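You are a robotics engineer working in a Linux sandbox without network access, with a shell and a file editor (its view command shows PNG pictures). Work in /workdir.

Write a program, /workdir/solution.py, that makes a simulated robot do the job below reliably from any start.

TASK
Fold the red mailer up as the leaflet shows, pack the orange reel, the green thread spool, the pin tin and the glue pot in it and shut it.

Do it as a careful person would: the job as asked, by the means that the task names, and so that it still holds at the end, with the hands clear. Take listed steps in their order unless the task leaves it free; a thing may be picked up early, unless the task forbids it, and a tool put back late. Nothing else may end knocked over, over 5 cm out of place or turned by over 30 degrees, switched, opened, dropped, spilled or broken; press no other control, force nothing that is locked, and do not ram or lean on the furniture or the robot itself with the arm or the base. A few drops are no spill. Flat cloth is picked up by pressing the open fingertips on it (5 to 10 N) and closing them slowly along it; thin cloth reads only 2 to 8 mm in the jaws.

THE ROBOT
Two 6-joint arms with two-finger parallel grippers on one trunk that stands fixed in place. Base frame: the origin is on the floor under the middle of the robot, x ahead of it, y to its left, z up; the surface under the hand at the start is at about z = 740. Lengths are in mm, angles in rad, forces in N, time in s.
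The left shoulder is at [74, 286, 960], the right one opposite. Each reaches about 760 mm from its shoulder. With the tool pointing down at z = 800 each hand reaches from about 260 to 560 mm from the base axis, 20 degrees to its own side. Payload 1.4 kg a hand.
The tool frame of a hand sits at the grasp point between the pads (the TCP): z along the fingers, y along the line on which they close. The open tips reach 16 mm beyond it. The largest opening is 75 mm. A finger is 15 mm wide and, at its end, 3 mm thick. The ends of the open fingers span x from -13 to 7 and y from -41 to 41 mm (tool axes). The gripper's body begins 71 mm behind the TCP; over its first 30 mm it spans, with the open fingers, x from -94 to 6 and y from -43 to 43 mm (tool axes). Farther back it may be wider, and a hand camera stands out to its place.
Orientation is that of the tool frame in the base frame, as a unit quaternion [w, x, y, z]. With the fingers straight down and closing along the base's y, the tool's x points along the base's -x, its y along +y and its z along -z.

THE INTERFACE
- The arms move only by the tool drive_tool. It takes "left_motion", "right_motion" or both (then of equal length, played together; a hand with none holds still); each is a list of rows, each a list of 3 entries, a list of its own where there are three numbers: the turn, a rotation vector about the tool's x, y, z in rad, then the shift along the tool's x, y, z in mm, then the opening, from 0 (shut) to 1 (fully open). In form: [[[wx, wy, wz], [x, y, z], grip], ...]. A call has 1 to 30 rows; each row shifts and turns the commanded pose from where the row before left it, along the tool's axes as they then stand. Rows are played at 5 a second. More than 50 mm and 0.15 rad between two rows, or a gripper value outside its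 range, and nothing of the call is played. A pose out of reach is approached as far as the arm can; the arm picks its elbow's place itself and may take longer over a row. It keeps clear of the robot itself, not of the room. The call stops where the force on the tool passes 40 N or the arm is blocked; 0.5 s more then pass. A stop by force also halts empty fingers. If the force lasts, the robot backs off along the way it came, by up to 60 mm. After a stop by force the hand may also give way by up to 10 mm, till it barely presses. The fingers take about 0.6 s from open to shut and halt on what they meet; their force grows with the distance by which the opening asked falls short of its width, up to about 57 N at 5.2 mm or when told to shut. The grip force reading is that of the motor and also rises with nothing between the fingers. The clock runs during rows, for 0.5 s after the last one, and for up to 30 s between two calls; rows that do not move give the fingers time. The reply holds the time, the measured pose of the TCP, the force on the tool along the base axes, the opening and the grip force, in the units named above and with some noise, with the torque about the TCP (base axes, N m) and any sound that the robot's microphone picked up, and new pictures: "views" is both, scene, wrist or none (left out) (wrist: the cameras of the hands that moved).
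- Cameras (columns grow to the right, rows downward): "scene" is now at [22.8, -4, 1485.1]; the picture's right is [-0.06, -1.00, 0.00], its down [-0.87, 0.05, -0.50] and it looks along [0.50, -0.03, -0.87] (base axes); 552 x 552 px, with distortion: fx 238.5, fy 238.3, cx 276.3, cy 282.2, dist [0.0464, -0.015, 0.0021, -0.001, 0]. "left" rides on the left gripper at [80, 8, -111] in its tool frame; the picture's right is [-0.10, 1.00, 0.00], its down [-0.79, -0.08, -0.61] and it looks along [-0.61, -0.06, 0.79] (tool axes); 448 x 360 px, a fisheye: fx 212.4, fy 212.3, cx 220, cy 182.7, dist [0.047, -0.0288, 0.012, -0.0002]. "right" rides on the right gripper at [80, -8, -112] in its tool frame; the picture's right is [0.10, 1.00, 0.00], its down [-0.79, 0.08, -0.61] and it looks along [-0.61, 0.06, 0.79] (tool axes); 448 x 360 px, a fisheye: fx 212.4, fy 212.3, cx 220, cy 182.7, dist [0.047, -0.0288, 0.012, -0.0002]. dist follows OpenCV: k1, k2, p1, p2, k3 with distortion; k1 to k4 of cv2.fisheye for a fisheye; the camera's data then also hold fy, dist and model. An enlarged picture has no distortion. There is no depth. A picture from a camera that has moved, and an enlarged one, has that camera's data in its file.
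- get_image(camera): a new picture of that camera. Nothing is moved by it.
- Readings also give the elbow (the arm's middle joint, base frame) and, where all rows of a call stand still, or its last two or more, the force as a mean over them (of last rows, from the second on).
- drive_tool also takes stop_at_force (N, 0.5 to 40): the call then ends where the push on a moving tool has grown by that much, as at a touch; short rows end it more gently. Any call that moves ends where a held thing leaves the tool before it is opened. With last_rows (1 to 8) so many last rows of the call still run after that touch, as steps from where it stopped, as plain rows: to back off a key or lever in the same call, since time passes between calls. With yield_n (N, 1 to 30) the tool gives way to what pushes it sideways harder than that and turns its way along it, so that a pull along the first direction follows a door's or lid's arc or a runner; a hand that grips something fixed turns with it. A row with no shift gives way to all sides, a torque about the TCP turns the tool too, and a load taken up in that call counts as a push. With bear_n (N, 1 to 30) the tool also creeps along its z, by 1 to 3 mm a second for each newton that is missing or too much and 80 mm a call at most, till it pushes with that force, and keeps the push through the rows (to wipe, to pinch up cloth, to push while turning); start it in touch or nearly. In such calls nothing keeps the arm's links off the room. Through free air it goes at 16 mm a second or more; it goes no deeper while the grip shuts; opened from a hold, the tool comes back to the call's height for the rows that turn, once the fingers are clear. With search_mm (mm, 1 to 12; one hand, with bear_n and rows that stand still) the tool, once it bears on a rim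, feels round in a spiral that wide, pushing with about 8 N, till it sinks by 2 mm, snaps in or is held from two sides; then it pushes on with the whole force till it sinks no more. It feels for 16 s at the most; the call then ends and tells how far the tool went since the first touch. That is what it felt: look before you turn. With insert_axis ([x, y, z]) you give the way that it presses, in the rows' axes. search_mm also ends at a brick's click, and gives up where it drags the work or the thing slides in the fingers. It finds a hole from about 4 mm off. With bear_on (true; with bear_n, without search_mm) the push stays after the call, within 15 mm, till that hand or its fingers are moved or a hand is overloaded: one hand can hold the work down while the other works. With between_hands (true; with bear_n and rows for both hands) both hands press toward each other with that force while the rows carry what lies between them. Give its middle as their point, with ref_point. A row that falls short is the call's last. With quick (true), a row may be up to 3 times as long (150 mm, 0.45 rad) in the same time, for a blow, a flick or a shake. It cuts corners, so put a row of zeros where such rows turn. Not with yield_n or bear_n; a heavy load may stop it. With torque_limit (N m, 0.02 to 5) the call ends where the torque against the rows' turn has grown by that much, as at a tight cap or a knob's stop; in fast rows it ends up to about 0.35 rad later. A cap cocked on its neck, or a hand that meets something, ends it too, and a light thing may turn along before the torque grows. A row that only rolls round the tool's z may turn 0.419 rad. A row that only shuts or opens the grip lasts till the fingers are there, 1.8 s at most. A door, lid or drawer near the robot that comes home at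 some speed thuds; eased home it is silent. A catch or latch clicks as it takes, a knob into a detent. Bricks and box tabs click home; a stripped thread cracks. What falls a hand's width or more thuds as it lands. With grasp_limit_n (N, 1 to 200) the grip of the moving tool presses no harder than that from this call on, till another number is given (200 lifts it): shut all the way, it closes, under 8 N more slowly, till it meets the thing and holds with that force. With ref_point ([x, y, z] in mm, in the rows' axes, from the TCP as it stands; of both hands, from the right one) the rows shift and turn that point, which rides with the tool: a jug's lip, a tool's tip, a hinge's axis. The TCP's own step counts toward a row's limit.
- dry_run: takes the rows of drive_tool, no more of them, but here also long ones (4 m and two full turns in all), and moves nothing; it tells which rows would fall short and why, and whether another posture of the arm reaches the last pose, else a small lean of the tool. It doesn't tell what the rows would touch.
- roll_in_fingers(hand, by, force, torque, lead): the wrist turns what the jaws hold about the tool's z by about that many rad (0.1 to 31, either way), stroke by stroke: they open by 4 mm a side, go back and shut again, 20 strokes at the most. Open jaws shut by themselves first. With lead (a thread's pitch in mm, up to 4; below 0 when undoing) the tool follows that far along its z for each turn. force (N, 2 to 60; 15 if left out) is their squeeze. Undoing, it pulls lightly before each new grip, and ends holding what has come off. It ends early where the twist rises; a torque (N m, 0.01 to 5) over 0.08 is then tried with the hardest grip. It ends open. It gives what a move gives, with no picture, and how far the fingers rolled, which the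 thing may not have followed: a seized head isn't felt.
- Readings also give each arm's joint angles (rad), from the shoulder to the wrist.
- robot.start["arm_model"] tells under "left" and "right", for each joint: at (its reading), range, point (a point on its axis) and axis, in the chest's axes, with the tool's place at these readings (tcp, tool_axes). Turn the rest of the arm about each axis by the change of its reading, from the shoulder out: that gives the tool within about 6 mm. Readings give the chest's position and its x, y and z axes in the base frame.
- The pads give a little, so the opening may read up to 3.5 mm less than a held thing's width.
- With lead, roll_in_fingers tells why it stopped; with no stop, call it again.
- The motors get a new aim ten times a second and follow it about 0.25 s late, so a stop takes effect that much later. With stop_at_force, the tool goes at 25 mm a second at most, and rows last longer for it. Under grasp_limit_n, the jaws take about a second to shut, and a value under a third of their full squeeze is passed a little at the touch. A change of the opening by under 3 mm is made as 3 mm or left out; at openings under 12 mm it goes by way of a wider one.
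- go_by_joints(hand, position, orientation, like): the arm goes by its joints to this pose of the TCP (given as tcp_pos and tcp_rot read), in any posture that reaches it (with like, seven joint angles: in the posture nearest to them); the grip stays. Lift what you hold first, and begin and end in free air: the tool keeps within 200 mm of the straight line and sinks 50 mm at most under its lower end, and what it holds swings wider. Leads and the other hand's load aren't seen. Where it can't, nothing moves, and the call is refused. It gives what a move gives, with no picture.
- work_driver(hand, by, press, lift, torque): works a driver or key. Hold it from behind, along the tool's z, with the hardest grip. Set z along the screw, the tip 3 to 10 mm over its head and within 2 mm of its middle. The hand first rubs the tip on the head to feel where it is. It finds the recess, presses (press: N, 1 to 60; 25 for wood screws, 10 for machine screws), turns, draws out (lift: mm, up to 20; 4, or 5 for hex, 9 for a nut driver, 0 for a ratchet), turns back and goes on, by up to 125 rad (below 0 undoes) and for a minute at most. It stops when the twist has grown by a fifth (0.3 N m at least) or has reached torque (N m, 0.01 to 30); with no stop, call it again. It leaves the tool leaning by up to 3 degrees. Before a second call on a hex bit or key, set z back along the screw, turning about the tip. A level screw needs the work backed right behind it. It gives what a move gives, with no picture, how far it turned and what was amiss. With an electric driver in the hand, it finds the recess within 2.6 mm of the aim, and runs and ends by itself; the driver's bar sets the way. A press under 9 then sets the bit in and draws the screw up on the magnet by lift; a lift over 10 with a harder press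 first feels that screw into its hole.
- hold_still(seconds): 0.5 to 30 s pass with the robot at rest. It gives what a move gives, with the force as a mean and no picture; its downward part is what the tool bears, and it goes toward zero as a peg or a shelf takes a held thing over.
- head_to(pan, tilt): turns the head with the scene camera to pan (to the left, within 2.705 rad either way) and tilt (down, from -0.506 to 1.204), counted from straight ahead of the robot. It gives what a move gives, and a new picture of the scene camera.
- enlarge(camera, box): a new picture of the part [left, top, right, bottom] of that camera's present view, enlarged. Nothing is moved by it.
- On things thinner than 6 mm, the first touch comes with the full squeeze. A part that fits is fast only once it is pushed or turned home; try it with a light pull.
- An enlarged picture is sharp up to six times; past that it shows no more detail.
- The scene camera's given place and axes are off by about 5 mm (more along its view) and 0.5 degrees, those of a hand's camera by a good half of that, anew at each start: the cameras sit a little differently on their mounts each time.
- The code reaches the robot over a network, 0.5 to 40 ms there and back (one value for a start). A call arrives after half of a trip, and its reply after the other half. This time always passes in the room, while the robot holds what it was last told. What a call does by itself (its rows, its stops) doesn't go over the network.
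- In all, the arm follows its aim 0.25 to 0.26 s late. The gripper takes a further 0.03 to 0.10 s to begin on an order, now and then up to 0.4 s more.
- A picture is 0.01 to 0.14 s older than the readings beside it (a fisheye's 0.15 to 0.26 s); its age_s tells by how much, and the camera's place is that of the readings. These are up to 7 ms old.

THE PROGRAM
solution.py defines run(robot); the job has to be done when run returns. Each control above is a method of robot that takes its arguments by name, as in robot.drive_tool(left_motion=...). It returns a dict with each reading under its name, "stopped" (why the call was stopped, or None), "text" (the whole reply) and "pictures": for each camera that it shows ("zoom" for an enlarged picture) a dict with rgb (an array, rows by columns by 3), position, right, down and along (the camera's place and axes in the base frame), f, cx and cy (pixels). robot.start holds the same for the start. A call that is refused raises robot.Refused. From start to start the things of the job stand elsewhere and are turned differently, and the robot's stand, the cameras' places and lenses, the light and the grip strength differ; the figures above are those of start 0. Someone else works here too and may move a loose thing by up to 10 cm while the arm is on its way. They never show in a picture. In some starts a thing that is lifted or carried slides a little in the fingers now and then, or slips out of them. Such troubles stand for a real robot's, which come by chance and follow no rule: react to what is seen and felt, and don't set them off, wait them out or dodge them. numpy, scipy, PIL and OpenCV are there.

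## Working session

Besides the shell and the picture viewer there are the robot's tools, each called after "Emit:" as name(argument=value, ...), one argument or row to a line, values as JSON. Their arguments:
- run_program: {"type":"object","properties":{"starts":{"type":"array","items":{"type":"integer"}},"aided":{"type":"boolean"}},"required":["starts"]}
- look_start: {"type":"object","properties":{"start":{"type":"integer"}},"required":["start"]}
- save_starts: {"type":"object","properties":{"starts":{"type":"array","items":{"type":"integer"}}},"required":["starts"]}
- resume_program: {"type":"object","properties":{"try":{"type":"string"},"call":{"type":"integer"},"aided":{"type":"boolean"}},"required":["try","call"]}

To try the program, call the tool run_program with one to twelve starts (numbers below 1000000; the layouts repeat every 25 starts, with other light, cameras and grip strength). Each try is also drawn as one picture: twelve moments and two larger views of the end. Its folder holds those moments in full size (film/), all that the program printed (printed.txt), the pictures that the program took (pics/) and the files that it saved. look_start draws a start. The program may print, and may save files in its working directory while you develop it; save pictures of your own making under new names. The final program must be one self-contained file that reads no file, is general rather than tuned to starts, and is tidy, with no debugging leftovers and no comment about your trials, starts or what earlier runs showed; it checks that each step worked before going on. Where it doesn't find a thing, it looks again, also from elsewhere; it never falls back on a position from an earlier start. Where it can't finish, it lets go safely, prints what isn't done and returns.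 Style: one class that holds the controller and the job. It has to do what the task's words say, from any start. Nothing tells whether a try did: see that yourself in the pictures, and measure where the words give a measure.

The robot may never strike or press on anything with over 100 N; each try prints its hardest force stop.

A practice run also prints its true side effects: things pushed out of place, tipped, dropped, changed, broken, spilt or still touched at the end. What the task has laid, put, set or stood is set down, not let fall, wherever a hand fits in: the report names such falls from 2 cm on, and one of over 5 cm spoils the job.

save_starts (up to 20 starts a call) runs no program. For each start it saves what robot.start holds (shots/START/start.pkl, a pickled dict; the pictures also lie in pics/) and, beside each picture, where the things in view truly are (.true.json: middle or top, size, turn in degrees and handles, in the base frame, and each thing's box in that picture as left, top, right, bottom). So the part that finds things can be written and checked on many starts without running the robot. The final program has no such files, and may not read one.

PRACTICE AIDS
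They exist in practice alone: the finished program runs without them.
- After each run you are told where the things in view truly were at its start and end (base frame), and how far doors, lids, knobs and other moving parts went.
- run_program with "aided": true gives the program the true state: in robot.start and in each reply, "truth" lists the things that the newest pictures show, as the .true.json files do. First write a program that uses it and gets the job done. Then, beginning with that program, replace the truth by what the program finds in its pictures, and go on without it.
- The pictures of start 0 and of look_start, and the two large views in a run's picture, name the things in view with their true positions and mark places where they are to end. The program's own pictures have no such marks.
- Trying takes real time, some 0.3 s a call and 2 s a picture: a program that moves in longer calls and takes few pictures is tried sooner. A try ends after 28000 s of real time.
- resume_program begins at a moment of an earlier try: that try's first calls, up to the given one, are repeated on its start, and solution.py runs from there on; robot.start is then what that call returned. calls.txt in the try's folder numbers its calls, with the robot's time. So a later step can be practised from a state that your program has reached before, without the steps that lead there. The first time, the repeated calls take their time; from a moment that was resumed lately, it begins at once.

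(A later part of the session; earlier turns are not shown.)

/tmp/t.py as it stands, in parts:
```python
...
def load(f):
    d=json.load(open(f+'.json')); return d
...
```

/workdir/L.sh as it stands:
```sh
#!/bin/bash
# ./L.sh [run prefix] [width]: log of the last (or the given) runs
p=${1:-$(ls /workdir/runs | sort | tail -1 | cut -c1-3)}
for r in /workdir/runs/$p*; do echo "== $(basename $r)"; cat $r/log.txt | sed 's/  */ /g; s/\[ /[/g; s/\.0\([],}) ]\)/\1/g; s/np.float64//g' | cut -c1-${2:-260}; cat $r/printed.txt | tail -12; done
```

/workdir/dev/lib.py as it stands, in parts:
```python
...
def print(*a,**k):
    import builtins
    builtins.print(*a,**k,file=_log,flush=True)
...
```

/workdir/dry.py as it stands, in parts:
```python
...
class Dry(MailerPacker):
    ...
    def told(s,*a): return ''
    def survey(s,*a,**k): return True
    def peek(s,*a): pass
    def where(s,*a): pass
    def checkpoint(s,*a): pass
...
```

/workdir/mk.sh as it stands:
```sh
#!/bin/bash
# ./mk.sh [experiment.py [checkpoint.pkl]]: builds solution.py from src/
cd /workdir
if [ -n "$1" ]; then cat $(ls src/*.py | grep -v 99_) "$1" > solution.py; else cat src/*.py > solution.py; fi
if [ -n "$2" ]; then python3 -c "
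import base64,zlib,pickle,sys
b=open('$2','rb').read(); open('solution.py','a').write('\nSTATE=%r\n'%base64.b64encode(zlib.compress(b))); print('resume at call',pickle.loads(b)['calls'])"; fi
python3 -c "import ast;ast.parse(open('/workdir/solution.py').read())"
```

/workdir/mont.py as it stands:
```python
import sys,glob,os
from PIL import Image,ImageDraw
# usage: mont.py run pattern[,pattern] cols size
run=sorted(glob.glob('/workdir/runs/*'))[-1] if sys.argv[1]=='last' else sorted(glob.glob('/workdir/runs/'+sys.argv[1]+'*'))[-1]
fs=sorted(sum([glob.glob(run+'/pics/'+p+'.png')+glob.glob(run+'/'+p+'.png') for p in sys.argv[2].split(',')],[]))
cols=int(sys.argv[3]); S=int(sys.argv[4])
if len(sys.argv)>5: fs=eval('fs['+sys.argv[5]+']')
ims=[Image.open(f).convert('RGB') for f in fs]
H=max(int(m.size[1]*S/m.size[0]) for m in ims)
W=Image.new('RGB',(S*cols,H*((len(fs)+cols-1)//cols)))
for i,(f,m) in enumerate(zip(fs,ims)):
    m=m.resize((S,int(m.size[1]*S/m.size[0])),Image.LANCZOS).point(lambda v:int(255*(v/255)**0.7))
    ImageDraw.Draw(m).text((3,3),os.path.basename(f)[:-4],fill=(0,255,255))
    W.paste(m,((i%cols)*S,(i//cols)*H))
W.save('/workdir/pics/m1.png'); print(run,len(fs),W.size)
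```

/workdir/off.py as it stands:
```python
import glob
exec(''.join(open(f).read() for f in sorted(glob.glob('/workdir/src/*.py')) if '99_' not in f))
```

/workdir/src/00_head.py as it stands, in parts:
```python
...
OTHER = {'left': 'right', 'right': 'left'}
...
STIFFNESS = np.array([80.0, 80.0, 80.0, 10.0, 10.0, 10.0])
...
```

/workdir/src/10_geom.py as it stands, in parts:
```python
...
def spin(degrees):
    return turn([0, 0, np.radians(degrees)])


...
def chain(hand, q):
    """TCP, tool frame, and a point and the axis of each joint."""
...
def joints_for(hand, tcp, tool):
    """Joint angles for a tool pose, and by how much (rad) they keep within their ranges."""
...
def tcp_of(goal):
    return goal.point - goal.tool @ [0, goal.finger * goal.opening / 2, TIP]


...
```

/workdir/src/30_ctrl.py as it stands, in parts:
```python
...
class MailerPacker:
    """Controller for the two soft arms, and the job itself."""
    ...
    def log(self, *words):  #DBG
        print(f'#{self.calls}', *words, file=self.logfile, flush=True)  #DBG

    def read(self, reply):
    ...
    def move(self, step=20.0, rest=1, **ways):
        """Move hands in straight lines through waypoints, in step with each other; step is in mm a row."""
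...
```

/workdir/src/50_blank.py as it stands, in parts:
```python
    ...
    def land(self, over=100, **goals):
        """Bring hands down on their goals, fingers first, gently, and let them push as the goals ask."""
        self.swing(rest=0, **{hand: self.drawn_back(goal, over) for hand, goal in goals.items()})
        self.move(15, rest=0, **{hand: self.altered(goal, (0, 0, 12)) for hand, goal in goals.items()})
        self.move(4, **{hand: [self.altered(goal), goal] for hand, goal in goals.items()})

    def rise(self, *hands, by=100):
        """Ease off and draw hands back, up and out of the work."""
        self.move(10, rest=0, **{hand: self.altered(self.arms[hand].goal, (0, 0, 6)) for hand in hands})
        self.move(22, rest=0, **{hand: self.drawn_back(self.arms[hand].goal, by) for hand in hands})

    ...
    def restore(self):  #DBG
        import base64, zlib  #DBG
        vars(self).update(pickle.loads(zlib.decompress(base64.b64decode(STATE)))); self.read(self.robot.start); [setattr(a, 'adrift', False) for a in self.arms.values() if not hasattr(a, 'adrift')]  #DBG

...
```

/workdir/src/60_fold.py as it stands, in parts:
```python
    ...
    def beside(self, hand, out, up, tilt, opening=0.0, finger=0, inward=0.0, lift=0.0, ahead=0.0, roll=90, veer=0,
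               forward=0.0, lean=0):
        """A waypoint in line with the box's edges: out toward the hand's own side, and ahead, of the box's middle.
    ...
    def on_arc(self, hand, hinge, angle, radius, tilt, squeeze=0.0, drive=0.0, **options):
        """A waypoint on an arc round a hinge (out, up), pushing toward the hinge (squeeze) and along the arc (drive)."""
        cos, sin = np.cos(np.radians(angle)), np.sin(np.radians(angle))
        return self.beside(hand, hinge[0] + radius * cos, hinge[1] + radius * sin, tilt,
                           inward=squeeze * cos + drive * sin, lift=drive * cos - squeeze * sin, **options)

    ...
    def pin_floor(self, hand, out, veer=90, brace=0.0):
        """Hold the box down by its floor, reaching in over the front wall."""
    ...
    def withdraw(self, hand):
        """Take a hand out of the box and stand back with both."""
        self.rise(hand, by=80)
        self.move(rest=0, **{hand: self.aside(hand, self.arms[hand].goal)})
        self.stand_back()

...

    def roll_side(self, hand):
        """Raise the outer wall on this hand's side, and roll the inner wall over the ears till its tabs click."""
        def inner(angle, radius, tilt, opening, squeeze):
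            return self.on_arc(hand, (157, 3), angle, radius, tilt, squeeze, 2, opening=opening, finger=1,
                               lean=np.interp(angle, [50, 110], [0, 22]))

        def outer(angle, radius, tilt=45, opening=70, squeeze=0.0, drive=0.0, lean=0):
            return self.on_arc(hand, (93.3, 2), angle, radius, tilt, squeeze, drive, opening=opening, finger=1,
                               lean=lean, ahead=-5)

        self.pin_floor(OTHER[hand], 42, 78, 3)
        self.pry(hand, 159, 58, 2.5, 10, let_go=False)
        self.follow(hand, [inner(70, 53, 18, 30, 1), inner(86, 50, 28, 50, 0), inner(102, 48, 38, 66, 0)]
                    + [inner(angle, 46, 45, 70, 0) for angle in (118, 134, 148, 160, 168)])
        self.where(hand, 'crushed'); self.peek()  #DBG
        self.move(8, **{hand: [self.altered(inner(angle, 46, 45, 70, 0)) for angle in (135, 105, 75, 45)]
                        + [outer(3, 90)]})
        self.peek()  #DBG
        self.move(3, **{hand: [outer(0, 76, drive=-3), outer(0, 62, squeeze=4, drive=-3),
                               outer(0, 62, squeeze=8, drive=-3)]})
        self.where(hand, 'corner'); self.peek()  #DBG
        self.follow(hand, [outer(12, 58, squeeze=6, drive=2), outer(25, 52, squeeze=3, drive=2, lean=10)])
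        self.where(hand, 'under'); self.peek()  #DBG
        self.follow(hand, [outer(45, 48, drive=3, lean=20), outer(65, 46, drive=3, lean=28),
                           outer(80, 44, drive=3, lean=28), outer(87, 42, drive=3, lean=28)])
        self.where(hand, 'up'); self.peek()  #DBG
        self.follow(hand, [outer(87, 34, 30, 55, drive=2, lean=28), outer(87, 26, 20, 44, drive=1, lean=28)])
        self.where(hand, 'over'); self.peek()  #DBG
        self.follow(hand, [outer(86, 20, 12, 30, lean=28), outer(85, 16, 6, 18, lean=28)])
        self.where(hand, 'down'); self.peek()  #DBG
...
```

```bash
cd /workdir && cat > t2.py <<'EOF'
exec(open('dry.py').read())
j=Dry([410,0,-90.])
def C(hand,g):
    q=joints_for(hand,tcp_of(g),g.tool)[0]; tcp,tool,P,A=chain(hand,q)
    J=np.cross(A,g.point-P).T/1000; B=spin(-90).T
    return B@J@np.diag(1/STIFFNESS)@J.T@B.T*1000, q
for tilt in (15,30,45):
    g=j.on_arc('right',(93.3,2),0,62,tilt,8,-3,opening=70,finger=1); c,q=C('right',g); print(tilt,q,'\n',c, c@spin(-90).T@g.push)
g=j.beside('left',42,3,35,roll=0,veer=78,ahead=10); print(C('left',g))
EOF
python3 t2.py; tail -4 runs/034*/calls.txt; ls runs/034*/film
```

```text
15 [0.3 0.8 1.7 0.6 1.3 0.3] 
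 [[ 5.6 -1.  -0.8]
 [-1.   9.2  0.8]
 [-0.8  0.8  2.2]] [-42.2   5.7   0.2]
30 [0.2 0.8 1.8 0.5 1.1 0.2] 
 [[ 4.8 -0.3 -1.5]
 [-0.3  9.1  0.9]
 [-1.5  0.9  2.5]] [-33.8  -0.1   4.4]
45 [0.1 0.8 1.8 0.5 0.8 0.1] 
 [[ 3.9  0.3 -1.8]
 [ 0.3  8.2  0.7]
 [-1.8  0.7  3.1]] [-25.7  -4.9   5.1]
(array([[7.5, 1.5, 2.7],
       [1.5, 6.9, 4.1],
       [2.7, 4.1, 4.2]]), array([ 0.7,  0.6,  2. , -0.1,  1.8,  0.4]))
260 500.8 s drive_tool
261 500.8 s enlarge
262 504.5 s drive_tool
263 504.5 s enlarge
00_457s.png
01_457s.png
02_457s.png
03_482s.png
04_482s.png
05_482s.png
06_482s.png
07_482s.png
08_482s.png
09_505s.png
10_505s.png
11_505s.png
```

```bash
cd /workdir && python3 mont.py last '*_zoom' 2 600 '-2:'
```

```text
/workdir/runs/034_start24 2 (1200, 600)
```

View /workdir/pics/m1.png

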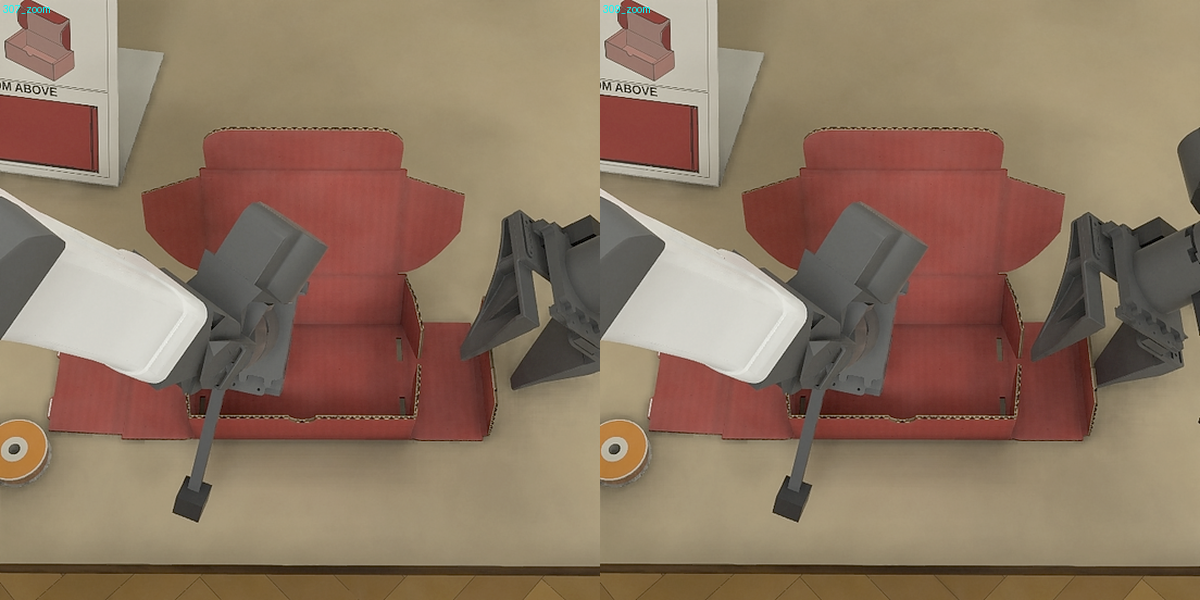

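```bash
cd /workdir && python3 - <<'EOF'
s=open('/workdir/src/60_fold.py').read()
s=s.replace('''    def roll_side(self, hand):
        """Raise the outer wall on this hand's side, and roll the inner wall over the ears till its tabs click."""
''','''    def crease_inner(self, hand):
        """Fold the inner wall on this hand's side back onto the outer one, so that it stays square to it."""
''')
o=s[s.index("        def outer(angle"):s.index("        self.pin_floor(OTHER[hand], 42")]
s=s.replace(o,'')
s=s.replace('''(135, 105, 75, 45)]
                        + [outer(3, 90)]})
        self.peek()  #DBG
''','''(135, 105, 75, 45)]})

    def roll_side(self, hand):
        """Raise the outer wall on this hand's side, and roll the inner wall over the ears till its tabs click."""
'''+o+'''        self.move(8, **{hand: outer(3, 90)})
''')
s=s.replace('''        self.move(3, **{hand: [outer(0, 76, drive=-3), outer(0, 62, squeeze=4, drive=-3),
                               outer(0, 62, squeeze=8, drive=-3)]})
        self.where(hand, 'corner'); self.peek()  #DBG
''','''        for goal in (outer(0, 78, drive=-1), outer(0, 70, drive=-1), outer(0, 64, squeeze=2, drive=-1), outer(0, 64, squeeze=4, drive=-1), outer(0, 64, squeeze=6, drive=0)):
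            self.move(3, **{hand: goal})
            self.where(hand, 'corner'); self.log(self.arms[hand].q - self.arms[hand].asked, self.reply[hand + '_moment'], self.told()); self.where(OTHER[hand])  #DBG
''')
open('/workdir/src/60_fold.py','w').write(s)
EOF
cat > ex/p1.py <<'EOF'

def run(robot):
    j=MailerPacker(robot); j.restore()
    try:
        j.crease_inner('right'); j.checkpoint('L'); np.set_printoptions(precision=3)
        j.roll_side('right'); j.checkpoint('side1')
    except Setback as e: j.peek()
EOF
./mk.sh ex/p1.py runs/030_start24/ck_ears.pkl
```

```text
resume at call 237
```

Emit:
resume_program(
  try="030_start24",
  call=237,
  aided=true,
)

```text
start 24: the program ran to its end; ended at 480 s after 11 calls; force stops 1, the hardest at 40 N; side effects: kit box is still touched; kit box right inner is still touched; picture: runs/035_start24/film.png
truly, at the start (base frame, mm): red mailer middle [441.0, -41.0, 741.0], turned -75.0 degrees; orange reel middle [335.0, 239.0, 748.0], turned -17.0 degrees; red mailer inside top [445.0, -40.0, 743.0], turned -75.0 degrees; green thread spool middle [521.0, 208.0, 753.0], turned -32.0 degrees; pin tin middle [342.0, -353.0, 748.0], turned -68.0 degrees; glue pot middle [505.0, -315.0, 753.0], turned -179.0 degrees; red mailer left inner wall middle [391.0, 140.0, 741.0], turned to 0.0 degrees (shut 90.0, open 0.0); leaflet middle [750.0, 379.0, 873.0], turned -99.0 degrees; red mailer right front ear middle [390.0, -174.0, 741.0], turned to -0.0 degrees (shut 90.0, open 0.0); red mailer left wall top middle [400.0, 109.0, 741.0], turned to 0.0 degrees (shut 90.0, open 0.0); red mailer right inner wall middle [491.0, -223.0, 741.0], turned to 0.0 degrees (shut 90.0, open 0.0)
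truly, at the end (base frame, mm): red mailer middle [409.0, 1.0, 741.0], turned -90.0 degrees; orange reel middle [335.0, 239.0, 748.0], turned -17.0 degrees; red mailer inside top [413.0, 1.0, 743.0], turned -90.0 degrees; green thread spool middle [502.0, 219.0, 753.0], turned -61.0 degrees; pin tin middle [342.0, -353.0, 748.0], turned -68.0 degrees; glue pot middle [502.0, -283.0, 753.0], turned -178.0 degrees; red mailer right inner wall middle [409.0, -187.0, 742.0], turned to -0.1 degrees (shut 90.0, open 0.0); red mailer right wall top middle [409.0, -155.0, 742.0], turned to -0.0 degrees (shut 90.0, open 0.0); red mailer left front ear middle [373.0, 94.0, 773.0], turned to 81.1 degrees (shut 90.0, open 0.0); red mailer left back ear middle [450.0, 98.0, 775.0], turned to 72.6 degrees (shut 90.0, open 0.0); red mailer front wall middle [349.0, 1.0, 770.0], turned to 82.5 degrees (shut 90.0, open 0.0); red mailer back wall middle [474.0, 1.0, 770.0], turned to 73.5 degrees (shut 90.0, open 0.0); red mailer left outer wall middle [409.0, 124.0, 742.0], turned to 0.3 degrees (shut 90.0, open 0.0); red mailer right outer wall middle [409.0, -122.0, 742.0], turned to 0.1 degrees (shut 90.0, open 0.0); red mailer left wall top middle [409.0, 157.0, 742.0], turned to 0.2 degrees (shut 90.0, open 0.0); red mailer right front ear middle [373.0, -93.0, 773.0], turned to 81.6 degrees (shut 90.0, open 0.0)
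truly, parts that move: red mailer left inner wall turns from 90 (shut) to 0 (open) degrees: 0 at the start, 0 to 0 on the way, -0 at the end; red mailer right front ear turns from 90 (shut) to 0 (open) degrees: -0 at the start, -0 to 81.6 on the way, 81.6 at the end; red mailer left wall top turns from 90 (shut) to 0 (open) degrees: 0 at the start, 0 to 0.2 on the way, 0.2 at the end; red mailer right inner wall turns from 90 (shut) to 0 (open) degrees: 0 at the start, -0.1 to 0 on the way, -0.1 at the end; red mailer right wall top turns from 90 (shut) to 0 (open) degrees: 0.1 at the start, -0 to 0.1 on the way, -0 at the end; red mailer left front ear turns from 90 (shut) to 0 (open) degrees: 81.1 at the start, 81.1 to 81.1 on the way, 81.1 at the end; red mailer left outer wall turns from 90 (shut) to 0 (open) degrees: 0.3 at the start, 0.3 to 0.3 on the way, 0.3 at the end; red mailer left back ear turns from 90 (shut) to 0 (open) degrees: 72.6 at the start, 72.6 to 72.6 on the way, 72.6 at the end
```

```bash
cd /workdir && ./L.sh | sed -n '/checkpoint L/,$p' | sed 's/ lefre=[0-9]*//; s/ lebe=[0-9]*//; s/true \[//; s/\(\.[0-9]\)[0-9][0-9]/\1/g' ; python3 mont.py last '*_zoom' 5 320 '-10:'
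```

```text
/workdir/runs/035_start24 3 (1600, 320)
```

```bash
cd /workdir && ./L.sh; grep -n "force" runs/035*/printed.txt runs/035*/calls.txt | head; python3 - <<'EOF'
import pickle
s=pickle.load(open('/workdir/shots/24/start.pkl','rb')); print(s['text'][:1800])
EOF
```

```text
== 035_start24
#242 hold l [-44. 0.4 1.1] e [-2. -9.6 -1.9] F [-1.5 -2.9 27.4] w 0 dq [1 -130 -66 -136 117 -7]
#243 survey [409.2 0.1 -90. ] {} 172 0.94 | true [409, 1] -90 t0 lefre=81 lebe=73 frw=82 bw=74 rfre=82 rbe=77
#247 !! stopped in row 10 (right hand): the force on the tool passed its limit at 40 N (the readings are from after the stop); the commanded pose is now the measured one
#248 | true [409, 1] -90 t0 lefre=81 lebe=73 frw=82 bw=74 rfre=82
clock: 0.0
left_tcp_pos: [350.2, 494.3, 951.2]
left_tcp_rot: [0.005, -0.008, 1.0, 0.011]
left_contact_force: [-0.1, -1.5, -0.4]
left_moment: [0.05, -0.01, -0.01]
left_opening: 75.0
left_gripper_force: 0.1
left_joint angles: [-0.522, 0.429, 0.0, 1.414, 1.278, 1.587, -0.506]
left_elbow: [173.1, 365.1, 1200.2]
right_tcp_pos: [245.9, -484.7, 1004.1]
right_tcp_rot: [0.007, 0.007, 1.0, -0.003]
right_contact_force: [-0.4, -0.3, -0.9]
right_moment: [-0.01, 0.0, -0.01]
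right_opening: 75.0
right_gripper_force: 0.1
right_joint angles: [-0.681, 0.079, 0.0, 1.646, 1.403, 1.567, -0.665]
right_elbow: [91.9, -324.9, 1223.0]
chest position: [-0.1, 0.0, 960.1]
chest axes: [[1.0, 0.0, 0.0], [0.0, 1.0, 0.0], [0.0, 0.0, 1.0]]
head pan, tilt: [-0.175, 1.201]
```

```bash
cd /workdir && cat > ex/p2.py <<'EOF'

def run(robot):
    j=MailerPacker(robot); j.restore()
    def goal(angle, squeeze, drive, radius=56):
        return j.on_arc('right', (159, 2), angle, radius, 15, squeeze, drive, opening=24, finger=1)
    pinned=False
    for k,(step,down,gap) in enumerate([(3,4,9)]*4+[(1,4,9)]*3+[(3,1.5,6)]*3):
        try:
            if not pinned: j.pin_floor('left',42,78,3); pinned=True
            j.land(40, right=goal(-2, 0, -down, 58 + gap))
            j.where('right',f'{k} landed')
            j.move(step, right=[goal(-2, 5, -down), goal(-2, 10, -down)])
            j.where('right',f'{k} squeezed')
            j.move(5,right=[goal(-2,0,0),goal(10,0,0,80)])
        except Setback as e:
            j.log(k,'STOP',j.reply['text'][:900].replace('\n',' | ')); j.rise('right',by=40); j.withdraw('left'); pinned=False; j.survey()
EOF
./mk.sh ex/p2.py runs/030_start24/ck_ears.pkl
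```

```text
resume at call 237
```

Emit:
resume_program(
  try="030_start24",
  call=237,
)

```text
start 24: the program ran to its end; ended at 629 s after 84 calls; force stops 2, the hardest at 40 N; side effects: kit box is still touched; picture: runs/036_start24/film.png
truly, at the start (base frame, mm): red mailer middle [441.0, -41.0, 741.0], turned -75.0 degrees; orange reel middle [335.0, 239.0, 748.0], turned -17.0 degrees; red mailer inside top [445.0, -40.0, 743.0], turned -75.0 degrees; green thread spool middle [521.0, 208.0, 753.0], turned -32.0 degrees; pin tin middle [342.0, -353.0, 748.0], turned -68.0 degrees; glue pot middle [505.0, -315.0, 753.0], turned -179.0 degrees; red mailer left inner wall middle [391.0, 140.0, 741.0], turned to 0.0 degrees (shut 90.0, open 0.0); leaflet middle [750.0, 379.0, 873.0], turned -99.0 degrees; red mailer right front ear middle [390.0, -174.0, 741.0], turned to -0.0 degrees (shut 90.0, open 0.0); red mailer left wall top middle [400.0, 109.0, 741.0], turned to 0.0 degrees (shut 90.0, open 0.0); red mailer right inner wall middle [491.0, -223.0, 741.0], turned to 0.0 degrees (shut 90.0, open 0.0)
truly, at the end (base frame, mm): red mailer middle [410.0, 1.0, 741.0], turned -90.0 degrees; orange reel middle [335.0, 239.0, 748.0], turned -17.0 degrees; red mailer inside top [414.0, 1.0, 743.0], turned -90.0 degrees; green thread spool middle [502.0, 219.0, 753.0], turned -61.0 degrees; pin tin middle [342.0, -353.0, 748.0], turned -68.0 degrees; glue pot middle [502.0, -283.0, 753.0], turned -178.0 degrees; red mailer right inner wall middle [409.0, -187.0, 742.0], turned to 0.4 degrees (shut 90.0, open 0.0); red mailer left front ear middle [375.0, 95.0, 773.0], turned to 80.8 degrees (shut 90.0, open 0.0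); red mailer left back ear middle [452.0, 98.0, 775.0], turned to 72.5 degrees (shut 90.0, open 0.0); red mailer front wall middle [350.0, 1.0, 770.0], turned to 82.5 degrees (shut 90.0, open 0.0); red mailer back wall middle [475.0, 1.0, 770.0], turned to 73.7 degrees (shut 90.0, open 0.0); red mailer right wall top middle [409.0, -155.0, 742.0], turned to 0.4 degrees (shut 90.0, open 0.0); red mailer left outer wall middle [411.0, 124.0, 742.0], turned to 0.7 degrees (shut 90.0, open 0.0); red mailer right outer wall middle [410.0, -122.0, 742.0], turned to 0.0 degrees (shut 90.0, open 0.0); red mailer left wall top middle [411.0, 157.0, 742.0], turned to 0.2 degrees (shut 90.0, open 0.0); red mailer lid middle [499.0, 1.0, 851.0], turned to -0.0 degrees (shut 90.0, open 0.0)
truly, parts that move: red mailer left inner wall turns from 90 (shut) to 0 (open) degrees: 0 at the start, 0 to 0 on the way, -0 at the end; red mailer right front ear turns from 90 (shut) to 0 (open) degrees: -0 at the start, -0 to 81.6 on the way, 81.4 at the end; red mailer left wall top turns from 90 (shut) to 0 (open) degrees: 0 at the start, 0 to 0.2 on the way, 0.2 at the end; red mailer right inner wall turns from 90 (shut) to 0 (open) degrees: 0 at the start, -0.2 to 1.1 on the way, 0.4 at the end; red mailer right wall top turns from 90 (shut) to 0 (open) degrees: 0.1 at the start, -0.2 to 1.3 on the way, 0.4 at the end; red mailer left front ear turns from 90 (shut) to 0 (open) degrees: 81.1 at the start, 80.8 to 81.1 on the way, 80.8 at the end; red mailer left outer wall turns from 90 (shut) to 0 (open) degrees: 0.3 at the start, 0.3 to 0.8 on the way, 0.7 at the end; red mailer left back ear turns from 90 (shut) to 0 (open) degrees: 72.6 at the start, 72.5 to 72.6 on the way, 72.5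 at the end
```

```bash
cd /workdir && ./L.sh "" 1000
```

```text
== 036_start24
#242 hold l [-44.3 0. 0.3] e [-2.3 -10. -2.7] F [-1.8 -3.2 27.9] w 0 dq [1 -128 -66 -136 117 -7]
#243 survey [408.8 0.3 -90. ] {} 171 0.94 | true [408, 1] -90 t0 
#246 0 landed r [224.3 -1.1 0.7] e [-1.7 -1.1 1. ] F [1.6 2.7 9.1] w 24.0
#247 !! stopped in row 11 (right hand): the force on the tool passed its limit at 40 N (the readings are from after the stop); the commanded pose is now the measured one
#247 0 STOP clock: 479.5 | left_tcp_pos: [408.5, 45, 754.6] | left_tcp_rot: [0.278, 0.074, 0.957, -0.042] | left_contact_force: [-1.4, 1, 5.7] | left_moment: [-0.12, -0.08, 0.03] | left_opening: 0 | left_gripper_force: 38.5 | left_joint angles: [0.679, 0.642, 0, 2.016, -0.04, 1.808, 0.461] | left_elbow: [199, 188, 1170.9] | right_tcp_pos: [408.9, -205.9, 760] | right_tcp_rot: [-0.02, 0.041, 0.99, 0.132] | right_contact_force: [0.1, -0.2, 0.3] | right_moment: [-0.08, 0.01, 0.03] | right_opening: 24 | right_gripper_force: 0.7 | right_joint angles: [0.117, 0.768, 0, 1.719, 0.653, 1.302, 0.199] | right_elbow: [262, -276.1, 1150] | right joints allow a turn about the tool's z of: [1.92, -2.269] | chest position: [-0.3, 0, 960.1] | chest axes: [[1, 0, 0.0002], [0, 1, 0], [-0.0002, 0, 1]] | head pan, tilt: [-0.002, 1] | stops so far: 1, the hardest at 40 N | stopped in row 11 (right hand): the force on the too
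#256 survey [408.8 1.1 -89.9] {} 198 0.89 | true [408, 1] -90 t0 
#261 hold l [-41.7 2.5 2. ] e [0.3 -7.5 -1. ] F [-2.6 -1.4 25.1] w 0.0
#262 survey [409.5 0.2 -90. ] {} 169 0.93 | true [408, 1] -90 t0 
#265 1 landed r [226.5 -0.2 0.3] e [0.6 -0.2 0.7] F [2.9 0.5 9.3] w 24.3
#266 1 squeezed r [213.6 -0. 1.1] e [-1.4 -0. 1. ] F [11.4 -0.2 10.6] w 25.0
#270 2 landed r [224.9 -0.8 0.8] e [-1. -0.8 1.1] F [1.8 -3. 7.9] w 24.2
#271 !! stopped in row 11 (right hand): the force on the tool passed its limit at 40 N (the readings are from after the stop); the commanded pose is now the measured one
#271 2 STOP clock: 523.3 | left_tcp_pos: [410.3, 43.9, 754.7] | left_tcp_rot: [0.283, 0.073, 0.955, -0.048] | left_contact_force: [-0.4, 0.7, 5] | left_moment: [-0.14, -0.04, 0.02] | left_opening: 0 | left_gripper_force: 42.1 | left_joint angles: [0.677, 0.644, 0, 2.021, -0.061, 1.805, 0.459] | left_elbow: [198.9, 188.1, 1170.9] | right_tcp_pos: [409.7, -205.1, 760.2] | right_tcp_rot: [-0.022, 0.043, 0.99, 0.134] | right_contact_force: [0.3, -0.4, -1] | right_moment: [-0.06, 0.04, -0.05] | right_opening: 24.3 | right_gripper_force: 0 | right_joint angles: [0.117, 0.771, 0, 1.712, 0.656, 1.299, 0.204] | right_elbow: [263, -276.1, 1149] | right joints allow a turn about the tool's z of: [1.92, -2.269] | chest position: [-0.3, 0.1, 960.1] | chest axes: [[1, 0.0001, 0.0002], [-0.0001, 1, 0], [-0.0002, 0, 1]] | head pan, tilt: [-0.002, 1] | stops so far: 2, the hardest at 40 N | stopped in row 11 (right hand): the force
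#280 survey [409.8 1.2 -90.1] {} 199 0.89 | true [408, 1] -90 t0 
#285 hold l [-43.2 2.9 1.6] e [-1.2 -7.1 -1.4] F [-1. -1.5 24.8] w 0.0
#286 survey [409.7 0.9 -90.1] {} 170 0.92 | true [408, 1] -90 t0 
#289 3 landed r [227.3 -0.9 0.6] e [1.4 -0.9 0.9] F [2.2 2.8 9.6] w 24.3
#290 3 squeezed r [213.9 -0.2 0.9] e [-1.1 -0.2 0.9] F [11.7 -3.5 6.7] w 25.1
#294 4 landed r [227.7 -0.7 0.5] e [1.8 -0.7 0.9] F [3.1 -0.3 8.8] w 24.3
#295 4 squeezed r [214.4 0.7 1.2] e [-0.6 0.7 1.2] F [8.8 -6.1 5.9] w 25.1
#299 5 landed r [225.1 -1.8 0.6] e [-0.8 -1.8 1. ] F [1.3 -0.4 8.5] w 24.3
#300 5 squeezed r [214.1 -1.2 0.9] e [-0.8 -1.2 0.8] F [10.4 -7.6 6.2] w 25.1
#304 6 landed r [226.5 -0.4 0.3] e [0.6 -0.4 0.7] F [3.1 0.5 9.4] w 24.3
#305 6 squeezed r [214.4 -0.2 0.6] e [-0.6 -0.2 0.6] F [11. -4.4 6.9] w 25.1
#309 7 landed r [223.2 -2.8 1.1] e [0.2 -2.8 1.4] F [1.1 1.4 6. ] w 24.3
#310 7 squeezed r [214.5 -3.4 1.6] e [-0.4 -3.4 1.6] F [12.5 2.5 7.3] w 25.1
#314 8 landed r [222.1 -1.4 0.6] e [-0.9 -1.4 0.9] F [1.5 0.7 6. ] w 24.3
#315 8 squeezed r [214.8 -1.8 1. ] e [-0.2 -1.8 0.9] F [11.6 -0.9 7. ] w 25.3
#319 9 landed r [221.1 -2.2 1.4] e [-1.9 -2.2 1.6] F [1.2 1. 5.6] w 24.3
#320 9 squeezed r [215.1 -2.5 1. ] e [0.1 -2.5 1. ] F [12.4 0.5 7.6] w 25.1
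```

```bash
cd /workdir && ls && wc -l src/* && cat mk.sh L.sh && cat src/00_head* src/05_box* src/10_geom*
```

```text
L.sh
dev
dry.py
ex
geo.py
mk.sh
mont.py
off.py
pics
runs
shots
solution.py
src
start0
t.py
t2.py
   38 src/00_head.py
   37 src/05_box.py
  124 src/10_geom.py
  171 src/20_vis.py
  170 src/30_ctrl.py
  163 src/40_see.py
   92 src/50_blank.py
  210 src/60_fold.py
 1005 total
#!/bin/bash
# ./mk.sh [experiment.py [checkpoint.pkl]]: builds solution.py from src/
cd /workdir
if [ -n "$1" ]; then cat $(ls src/*.py | grep -v 99_) "$1" > solution.py; else cat src/*.py > solution.py; fi
if [ -n "$2" ]; then python3 -c "
import base64,zlib,pickle,sys
b=open('$2','rb').read(); open('solution.py','a').write('\nSTATE=%r\n'%base64.b64encode(zlib.compress(b))); print('resume at call',pickle.loads(b)['calls'])"; fi
python3 -c "import ast;ast.parse(open('/workdir/solution.py').read())"
#!/bin/bash
# ./L.sh [run prefix] [width]: log of the last (or the given) runs
p=${1:-$(ls /workdir/runs | sort | tail -1 | cut -c1-3)}
for r in /workdir/runs/$p*; do echo "== $(basename $r)"; cat $r/log.txt | sed 's/  */ /g; s/\[ /[/g; s/\.0\([],}) ]\)/\1/g; s/np.float64//g' | cut -c1-${2:-260}; cat $r/printed.txt | tail -12; done
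"""Fold the red mailer, pack the four things in it and shut it.

Lengths are in mm, forces in N and angles in degrees, but for joint angles (rad).
The box frame lies on the table under the middle of the mailer's floor: y points to the lid, z up.
"""
from itertools import takewhile
from types import SimpleNamespace

import cv2
import numpy as np
from scipy.optimize import least_squares
from scipy.spatial.transform import Rotation
import pickle, json  #DBG
np.set_printoptions(precision=1, suppress=True, linewidth=200)  #DBG

TABLE = 740.0
HANDS = ('left', 'right')
SIDE = {'left': 1, 'right': -1}
OTHER = {'left': 'right', 'right': 'left'}
TIP = 16.0
OPEN = 75.0

# The arm: joint ranges, and how its soft joints differ from their commands and their readings.
JOINT_MIN = np.array([-2.583, -1.536, 0.035, -1.536, 0.035, -2.059])
JOINT_MAX = np.array([3.019, 2.059, 3.054, 1.536, 3.107, 2.059])
STIFFNESS = np.array([80.0, 80.0, 80.0, 10.0, 10.0, 10.0])
FRICTION = np.array([4.5, 5.0, 16.0, 21.0, 17.5, 13.5]) / 1000
LOAD_FRICTION = np.array([0.0, 2.3, 0.0, 0.0, 0.0, 0.0]) / 1000
DROOP = np.array([0.0, 3.0, 4.0, -1.0, 0.0, 0.0]) / 1000
BACKLASH = np.radians([0.16, 0.1, 0.05, 0.2, 0.2, 0.23])
FLEX = np.radians([0.0, 0.04, 0.07, 0.05, 0.0, 0.0])
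# How far off each calibrated figure may be: joint zeros, the arm's seat (shift, turn), the camera's mount (shift, turn).
ARM_SPREAD = np.r_[np.radians([0.6, 0.8, 0.6, 3, 2.5, 2.5]), [3] * 3, [0.006] * 3, [4] * 3, [0.005] * 3]
NEUTRAL = np.array([0.0, 0.6, 1.5, 1.04, 1.57, 0.0])
CAMERA = np.array([80.0, 0.0, -111.0])
TRUNK_CORNER = np.array([185.0, 0.0, 875.0])
APEX = np.array([5.0, 39.4, TIP])

CARD = 3.0


def mirrored(half):
    return half + [(-x, y) for x, y in half[::-1] if x]


def blank_panels():
    """The panels of the flat blank, each with its parent, the foot of its hinge and its outline."""
    flap = [(76.5, 225.2), (76.5, 260), (74.1, 269), (67.5, 275.6), (58.5, 278)]
    panels = {'floor': (None, None, mirrored([(93.3, -56.5), (93.3, 56.5)])),
              'front': ('floor', (0, -56.5), mirrored([(0, -104), (7.8, -107), (11, -115), (90, -115), (90, -56.5)])),
              'back': ('floor', (0, 56.5), mirrored([(90, 56.5), (90, 115.8)])),
              'lid': ('back', (0, 115.8), mirrored([(82, 115.8), (82, 225.2)])),
              'flap': ('lid', (0, 225.2), mirrored(flap))}
    ear = [(90, 59), (140, 59), (142.5, 62.5), (142.5, 97), (118, 111.5), (90, 113)]
    wing = [(82, 116), (100, 124), (116, 140), (126, 156), (132, 167), (132, 201), (82, 219)]
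    for side in (1, -1):
        for name, parent, hinge, outline in (
                ('front ear', 'front', 89.9, [(x, -y) for x, y in ear[::-1]]),
                ('back ear', 'back', 89.9, ear),
                ('wing', 'lid', 82, wing),
                ('outer', 'floor', 93.3, [(93.3, -57.7), (152.2, -57.7), (152.2, 57.7), (93.3, 57.7)]),
                ('top', ('outer', side), 152.2, [(152.2, -54), (159, -54), (159, 54), (152.2, 54)]),
                ('inner', ('top', side), 159, [(159, -53.7), (217, -51), (217, 51), (159, 53.7)])):
            panels[name, side] = parent, (side * hinge, 0), [(side * x, y) for x, y in outline[::side]]
    return {name: (parent, hinge, np.array(outline, float)) for name, (parent, hinge, outline) in panels.items()}


PANELS = blank_panels()
FLAT = {name: 0.0 for name in PANELS if name != 'floor'}
EARS = [(ear, side) for ear in ('front ear', 'back ear') for side in (1, -1)]

# Places (x, y toward the hand's side, height) and leans (heading toward that side, tilt) to calibrate from.
VIEWPOINTS = [(360, 200, 150, 0, 0), (400, 240, 90, -90, 18), (330, 150, 100, -40, 30), (440, 130, 90, 0, 22),
              (300, 70, 110, -90, 5), (390, 110, 80, -90, 38), (290, 240, 90, 20, 12), (380, 60, 130, -50, 15)]


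def turn(vector):
    """Rotation matrix of a rotation vector (rad)."""
    return cv2.Rodrigues(np.asarray(vector, float))[0]


def spin(degrees):
    return turn([0, 0, np.radians(degrees)])


def between(first, second):
    """Rotation vector that takes one frame to another, in the first one's axes."""
    return Rotation.from_matrix(first.T @ second).as_rotvec()


def wrap(degrees):
    return (degrees + 180) % 360 - 180


def pointing(heading, tilt, roll=0.0):
    """Tool frame whose fingers point down, lean by tilt toward heading and are rolled about themselves."""
    return spin(heading) @ turn([0, -np.radians(tilt), 0]) @ np.diag([-1.0, 1.0, -1.0]) @ spin(roll)


def chain(hand, q):
    """TCP, tool frame, and a point and the axis of each joint."""
    side = SIDE[hand]
    frame = turn([0, 0, -side * q[0]])
    across = frame[:, 1]
    points = [np.array([60.0, 300.0 * side, 960.0])]
    points.append(points[0] + 20 * frame[:, 0])
    for pitch, link in ((q[1], [0, 0, 264]), (q[2] - np.pi / 2, [245, 0, 60]), (q[3], [74, 0, 0])):
        frame = frame @ turn([0, pitch, 0])
        points.append(points[-1] + frame @ link)
    points.append(points[-1])
    swing = side * frame[:, 2]
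    frame = frame @ turn([0, 0, side * (q[4] - np.pi / 2)]) @ turn([-side * q[5], 0, 0])
    tool = np.column_stack([-frame[:, 2], frame[:, 1], frame[:, 0]])
    axes = np.array([[0, 0, -side], across, across, across, swing, -side * tool[:, 2]])
    return points[-1] + tool @ [44, 0, 166.3], tool, np.array(points), axes


def joints_for(hand, tcp, tool):
    """Joint angles for a tool pose, and by how much (rad) they keep within their ranges."""
    side = SIDE[hand]
    wrist = tcp - tool @ [44, 0, 166.3] - [60, 300 * side, 960]
    azimuth = np.arctan2(wrist[1], wrist[0])
    local = turn([0, 0, -azimuth]) @ tool
    pitch = np.arctan2(-local[2, 2], local[0, 2])
    swing = np.arcsin(np.clip(local[1, 2], -1, 1))
    across = (turn([0, pitch, 0]) @ turn([0, 0, swing])).T @ local[:, 1]
    out = np.hypot(wrist[0], wrist[1]) - 20 - 74 * np.cos(pitch)
    up = wrist[2] + 74 * np.sin(pitch)
    upper, fore, span = 264.0, np.hypot(245, 60), np.hypot(out, up)
    cosine = (span ** 2 - upper ** 2 - fore ** 2) / (2 * upper * fore)
    bend = np.arccos(np.clip(cosine, -1, 1))
    shoulder = np.arctan2(out, up) - np.arctan2(fore * np.sin(bend), upper + fore * np.cos(bend))
    elbow = bend + np.arctan2(60, 245)
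    q = np.array([-side * azimuth, shoulder, elbow, pitch - shoulder - elbow + np.pi / 2,
                  np.pi / 2 + side * swing, -side * np.arctan2(across[2], across[1])])
    off_trunk = (tcp + tool @ CAMERA - TRUNK_CORNER)[[0, 2]].max()
    margin = min((q - JOINT_MIN).min(), (JOINT_MAX - q).min(), 2 * (0.95 - cosine), off_trunk / 200)
    return np.clip(q, JOINT_MIN + 0.01, JOINT_MAX - 0.01), margin


def torques(hand, q, push=np.zeros(3)):
    """Joint torques (N m) of the arm's own weight, and of a push of the fingertips."""
    tcp, tool, points, axes = chain(hand, q)
    masses = (((points[1] + points[2]) / 2, 1.4, 2), ((points[2] + points[3]) / 2, 1.0, 3),
              (points[4], 0.85, 4), (tcp + tool @ [-44, 0, -90], 0.7, 6))
    weight = np.zeros(6)
    for centre, mass, carriers in masses:
        weight[:carriers] += (np.cross(centre - points, [0, 0, -9.81 * mass]) * axes).sum(1)[:carriers]
    return weight / 1000, (np.cross(tcp + TIP * tool[:, 2] - points, push) * axes).sum(1) / 1000


def arm_model(hand, figures):
    """How an arm truly differs from its readings. The readings are about right at the neutral posture."""
    seat, shoulder = turn(figures[9:12]), np.array([60.0, 300.0 * SIDE[hand], 960.0])
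    neutral = seat @ (chain(hand, NEUTRAL + figures[:6] + FLEX * torques(hand, NEUTRAL)[0])[0] - shoulder)
    return SimpleNamespace(zero=figures[:6], seat=seat, mount_shift=figures[12:15], mount_turn=turn(figures[15:]),
                           shift=chain(hand, NEUTRAL)[0] + figures[6:9] - neutral - seat @ shoulder)


def true_pose(hand, model, q, way, weight):
    """TCP and tool frame for read joint angles, after the joints last moved the given way."""
    tcp, tool = chain(hand, q + model.zero + FLEX * weight - BACKLASH * way)[:2]
    return model.seat @ tcp + model.shift, model.seat @ tool


def on_hand(view, pose, model):
    """A hand camera's view, with the camera where it truly sits in the tool frame."""
    tcp, tool = pose
    return placed(view, tool.T @ (view.place - tcp) + model.mount_shift, model.mount_turn @ tool.T @ view.axes)


def stop(point, tool, opening=OPEN, push=(0, 0, 0), finger=0):
    """A waypoint: the place of the tips' middle (finger 0) or of the inner edge of one tip (+1, -1)."""
    return SimpleNamespace(point=np.asarray(point, float), tool=tool, opening=float(opening),
                           push=np.asarray(push, float), finger=finger)


def tcp_of(goal):
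    return goal.point - goal.tool @ [0, goal.finger * goal.opening / 2, TIP]


def blend(first, second, share):
    start = tcp_of(first) + first.tool @ [0, second.finger * first.opening / 2, TIP]
    return stop(start + share * (second.point - start), first.tool @ turn(share * between(first.tool, second.tool)),
                first.opening + share * (second.opening - first.opening),
                first.push + share * (second.push - first.push), second.finger)


def panel_frames(pose, folds):
    """For each panel, the turn and shift that take it from the flat blank to its place in the base frame."""
    frames = {'floor': (spin(pose[2]), np.array([pose[0], pose[1], TABLE]))}
    for name, (parent, hinge, _) in PANELS.items():
        if parent:
            fold = turn(np.radians(folds[name]) * np.sign([hinge[1], -hinge[0], 0]))
            axes, origin = frames[parent]
            pivot = np.array([*hinge, CARD / 2])
            frames[name] = axes @ fold, origin + axes @ (pivot - fold @ pivot)
    return frames
```

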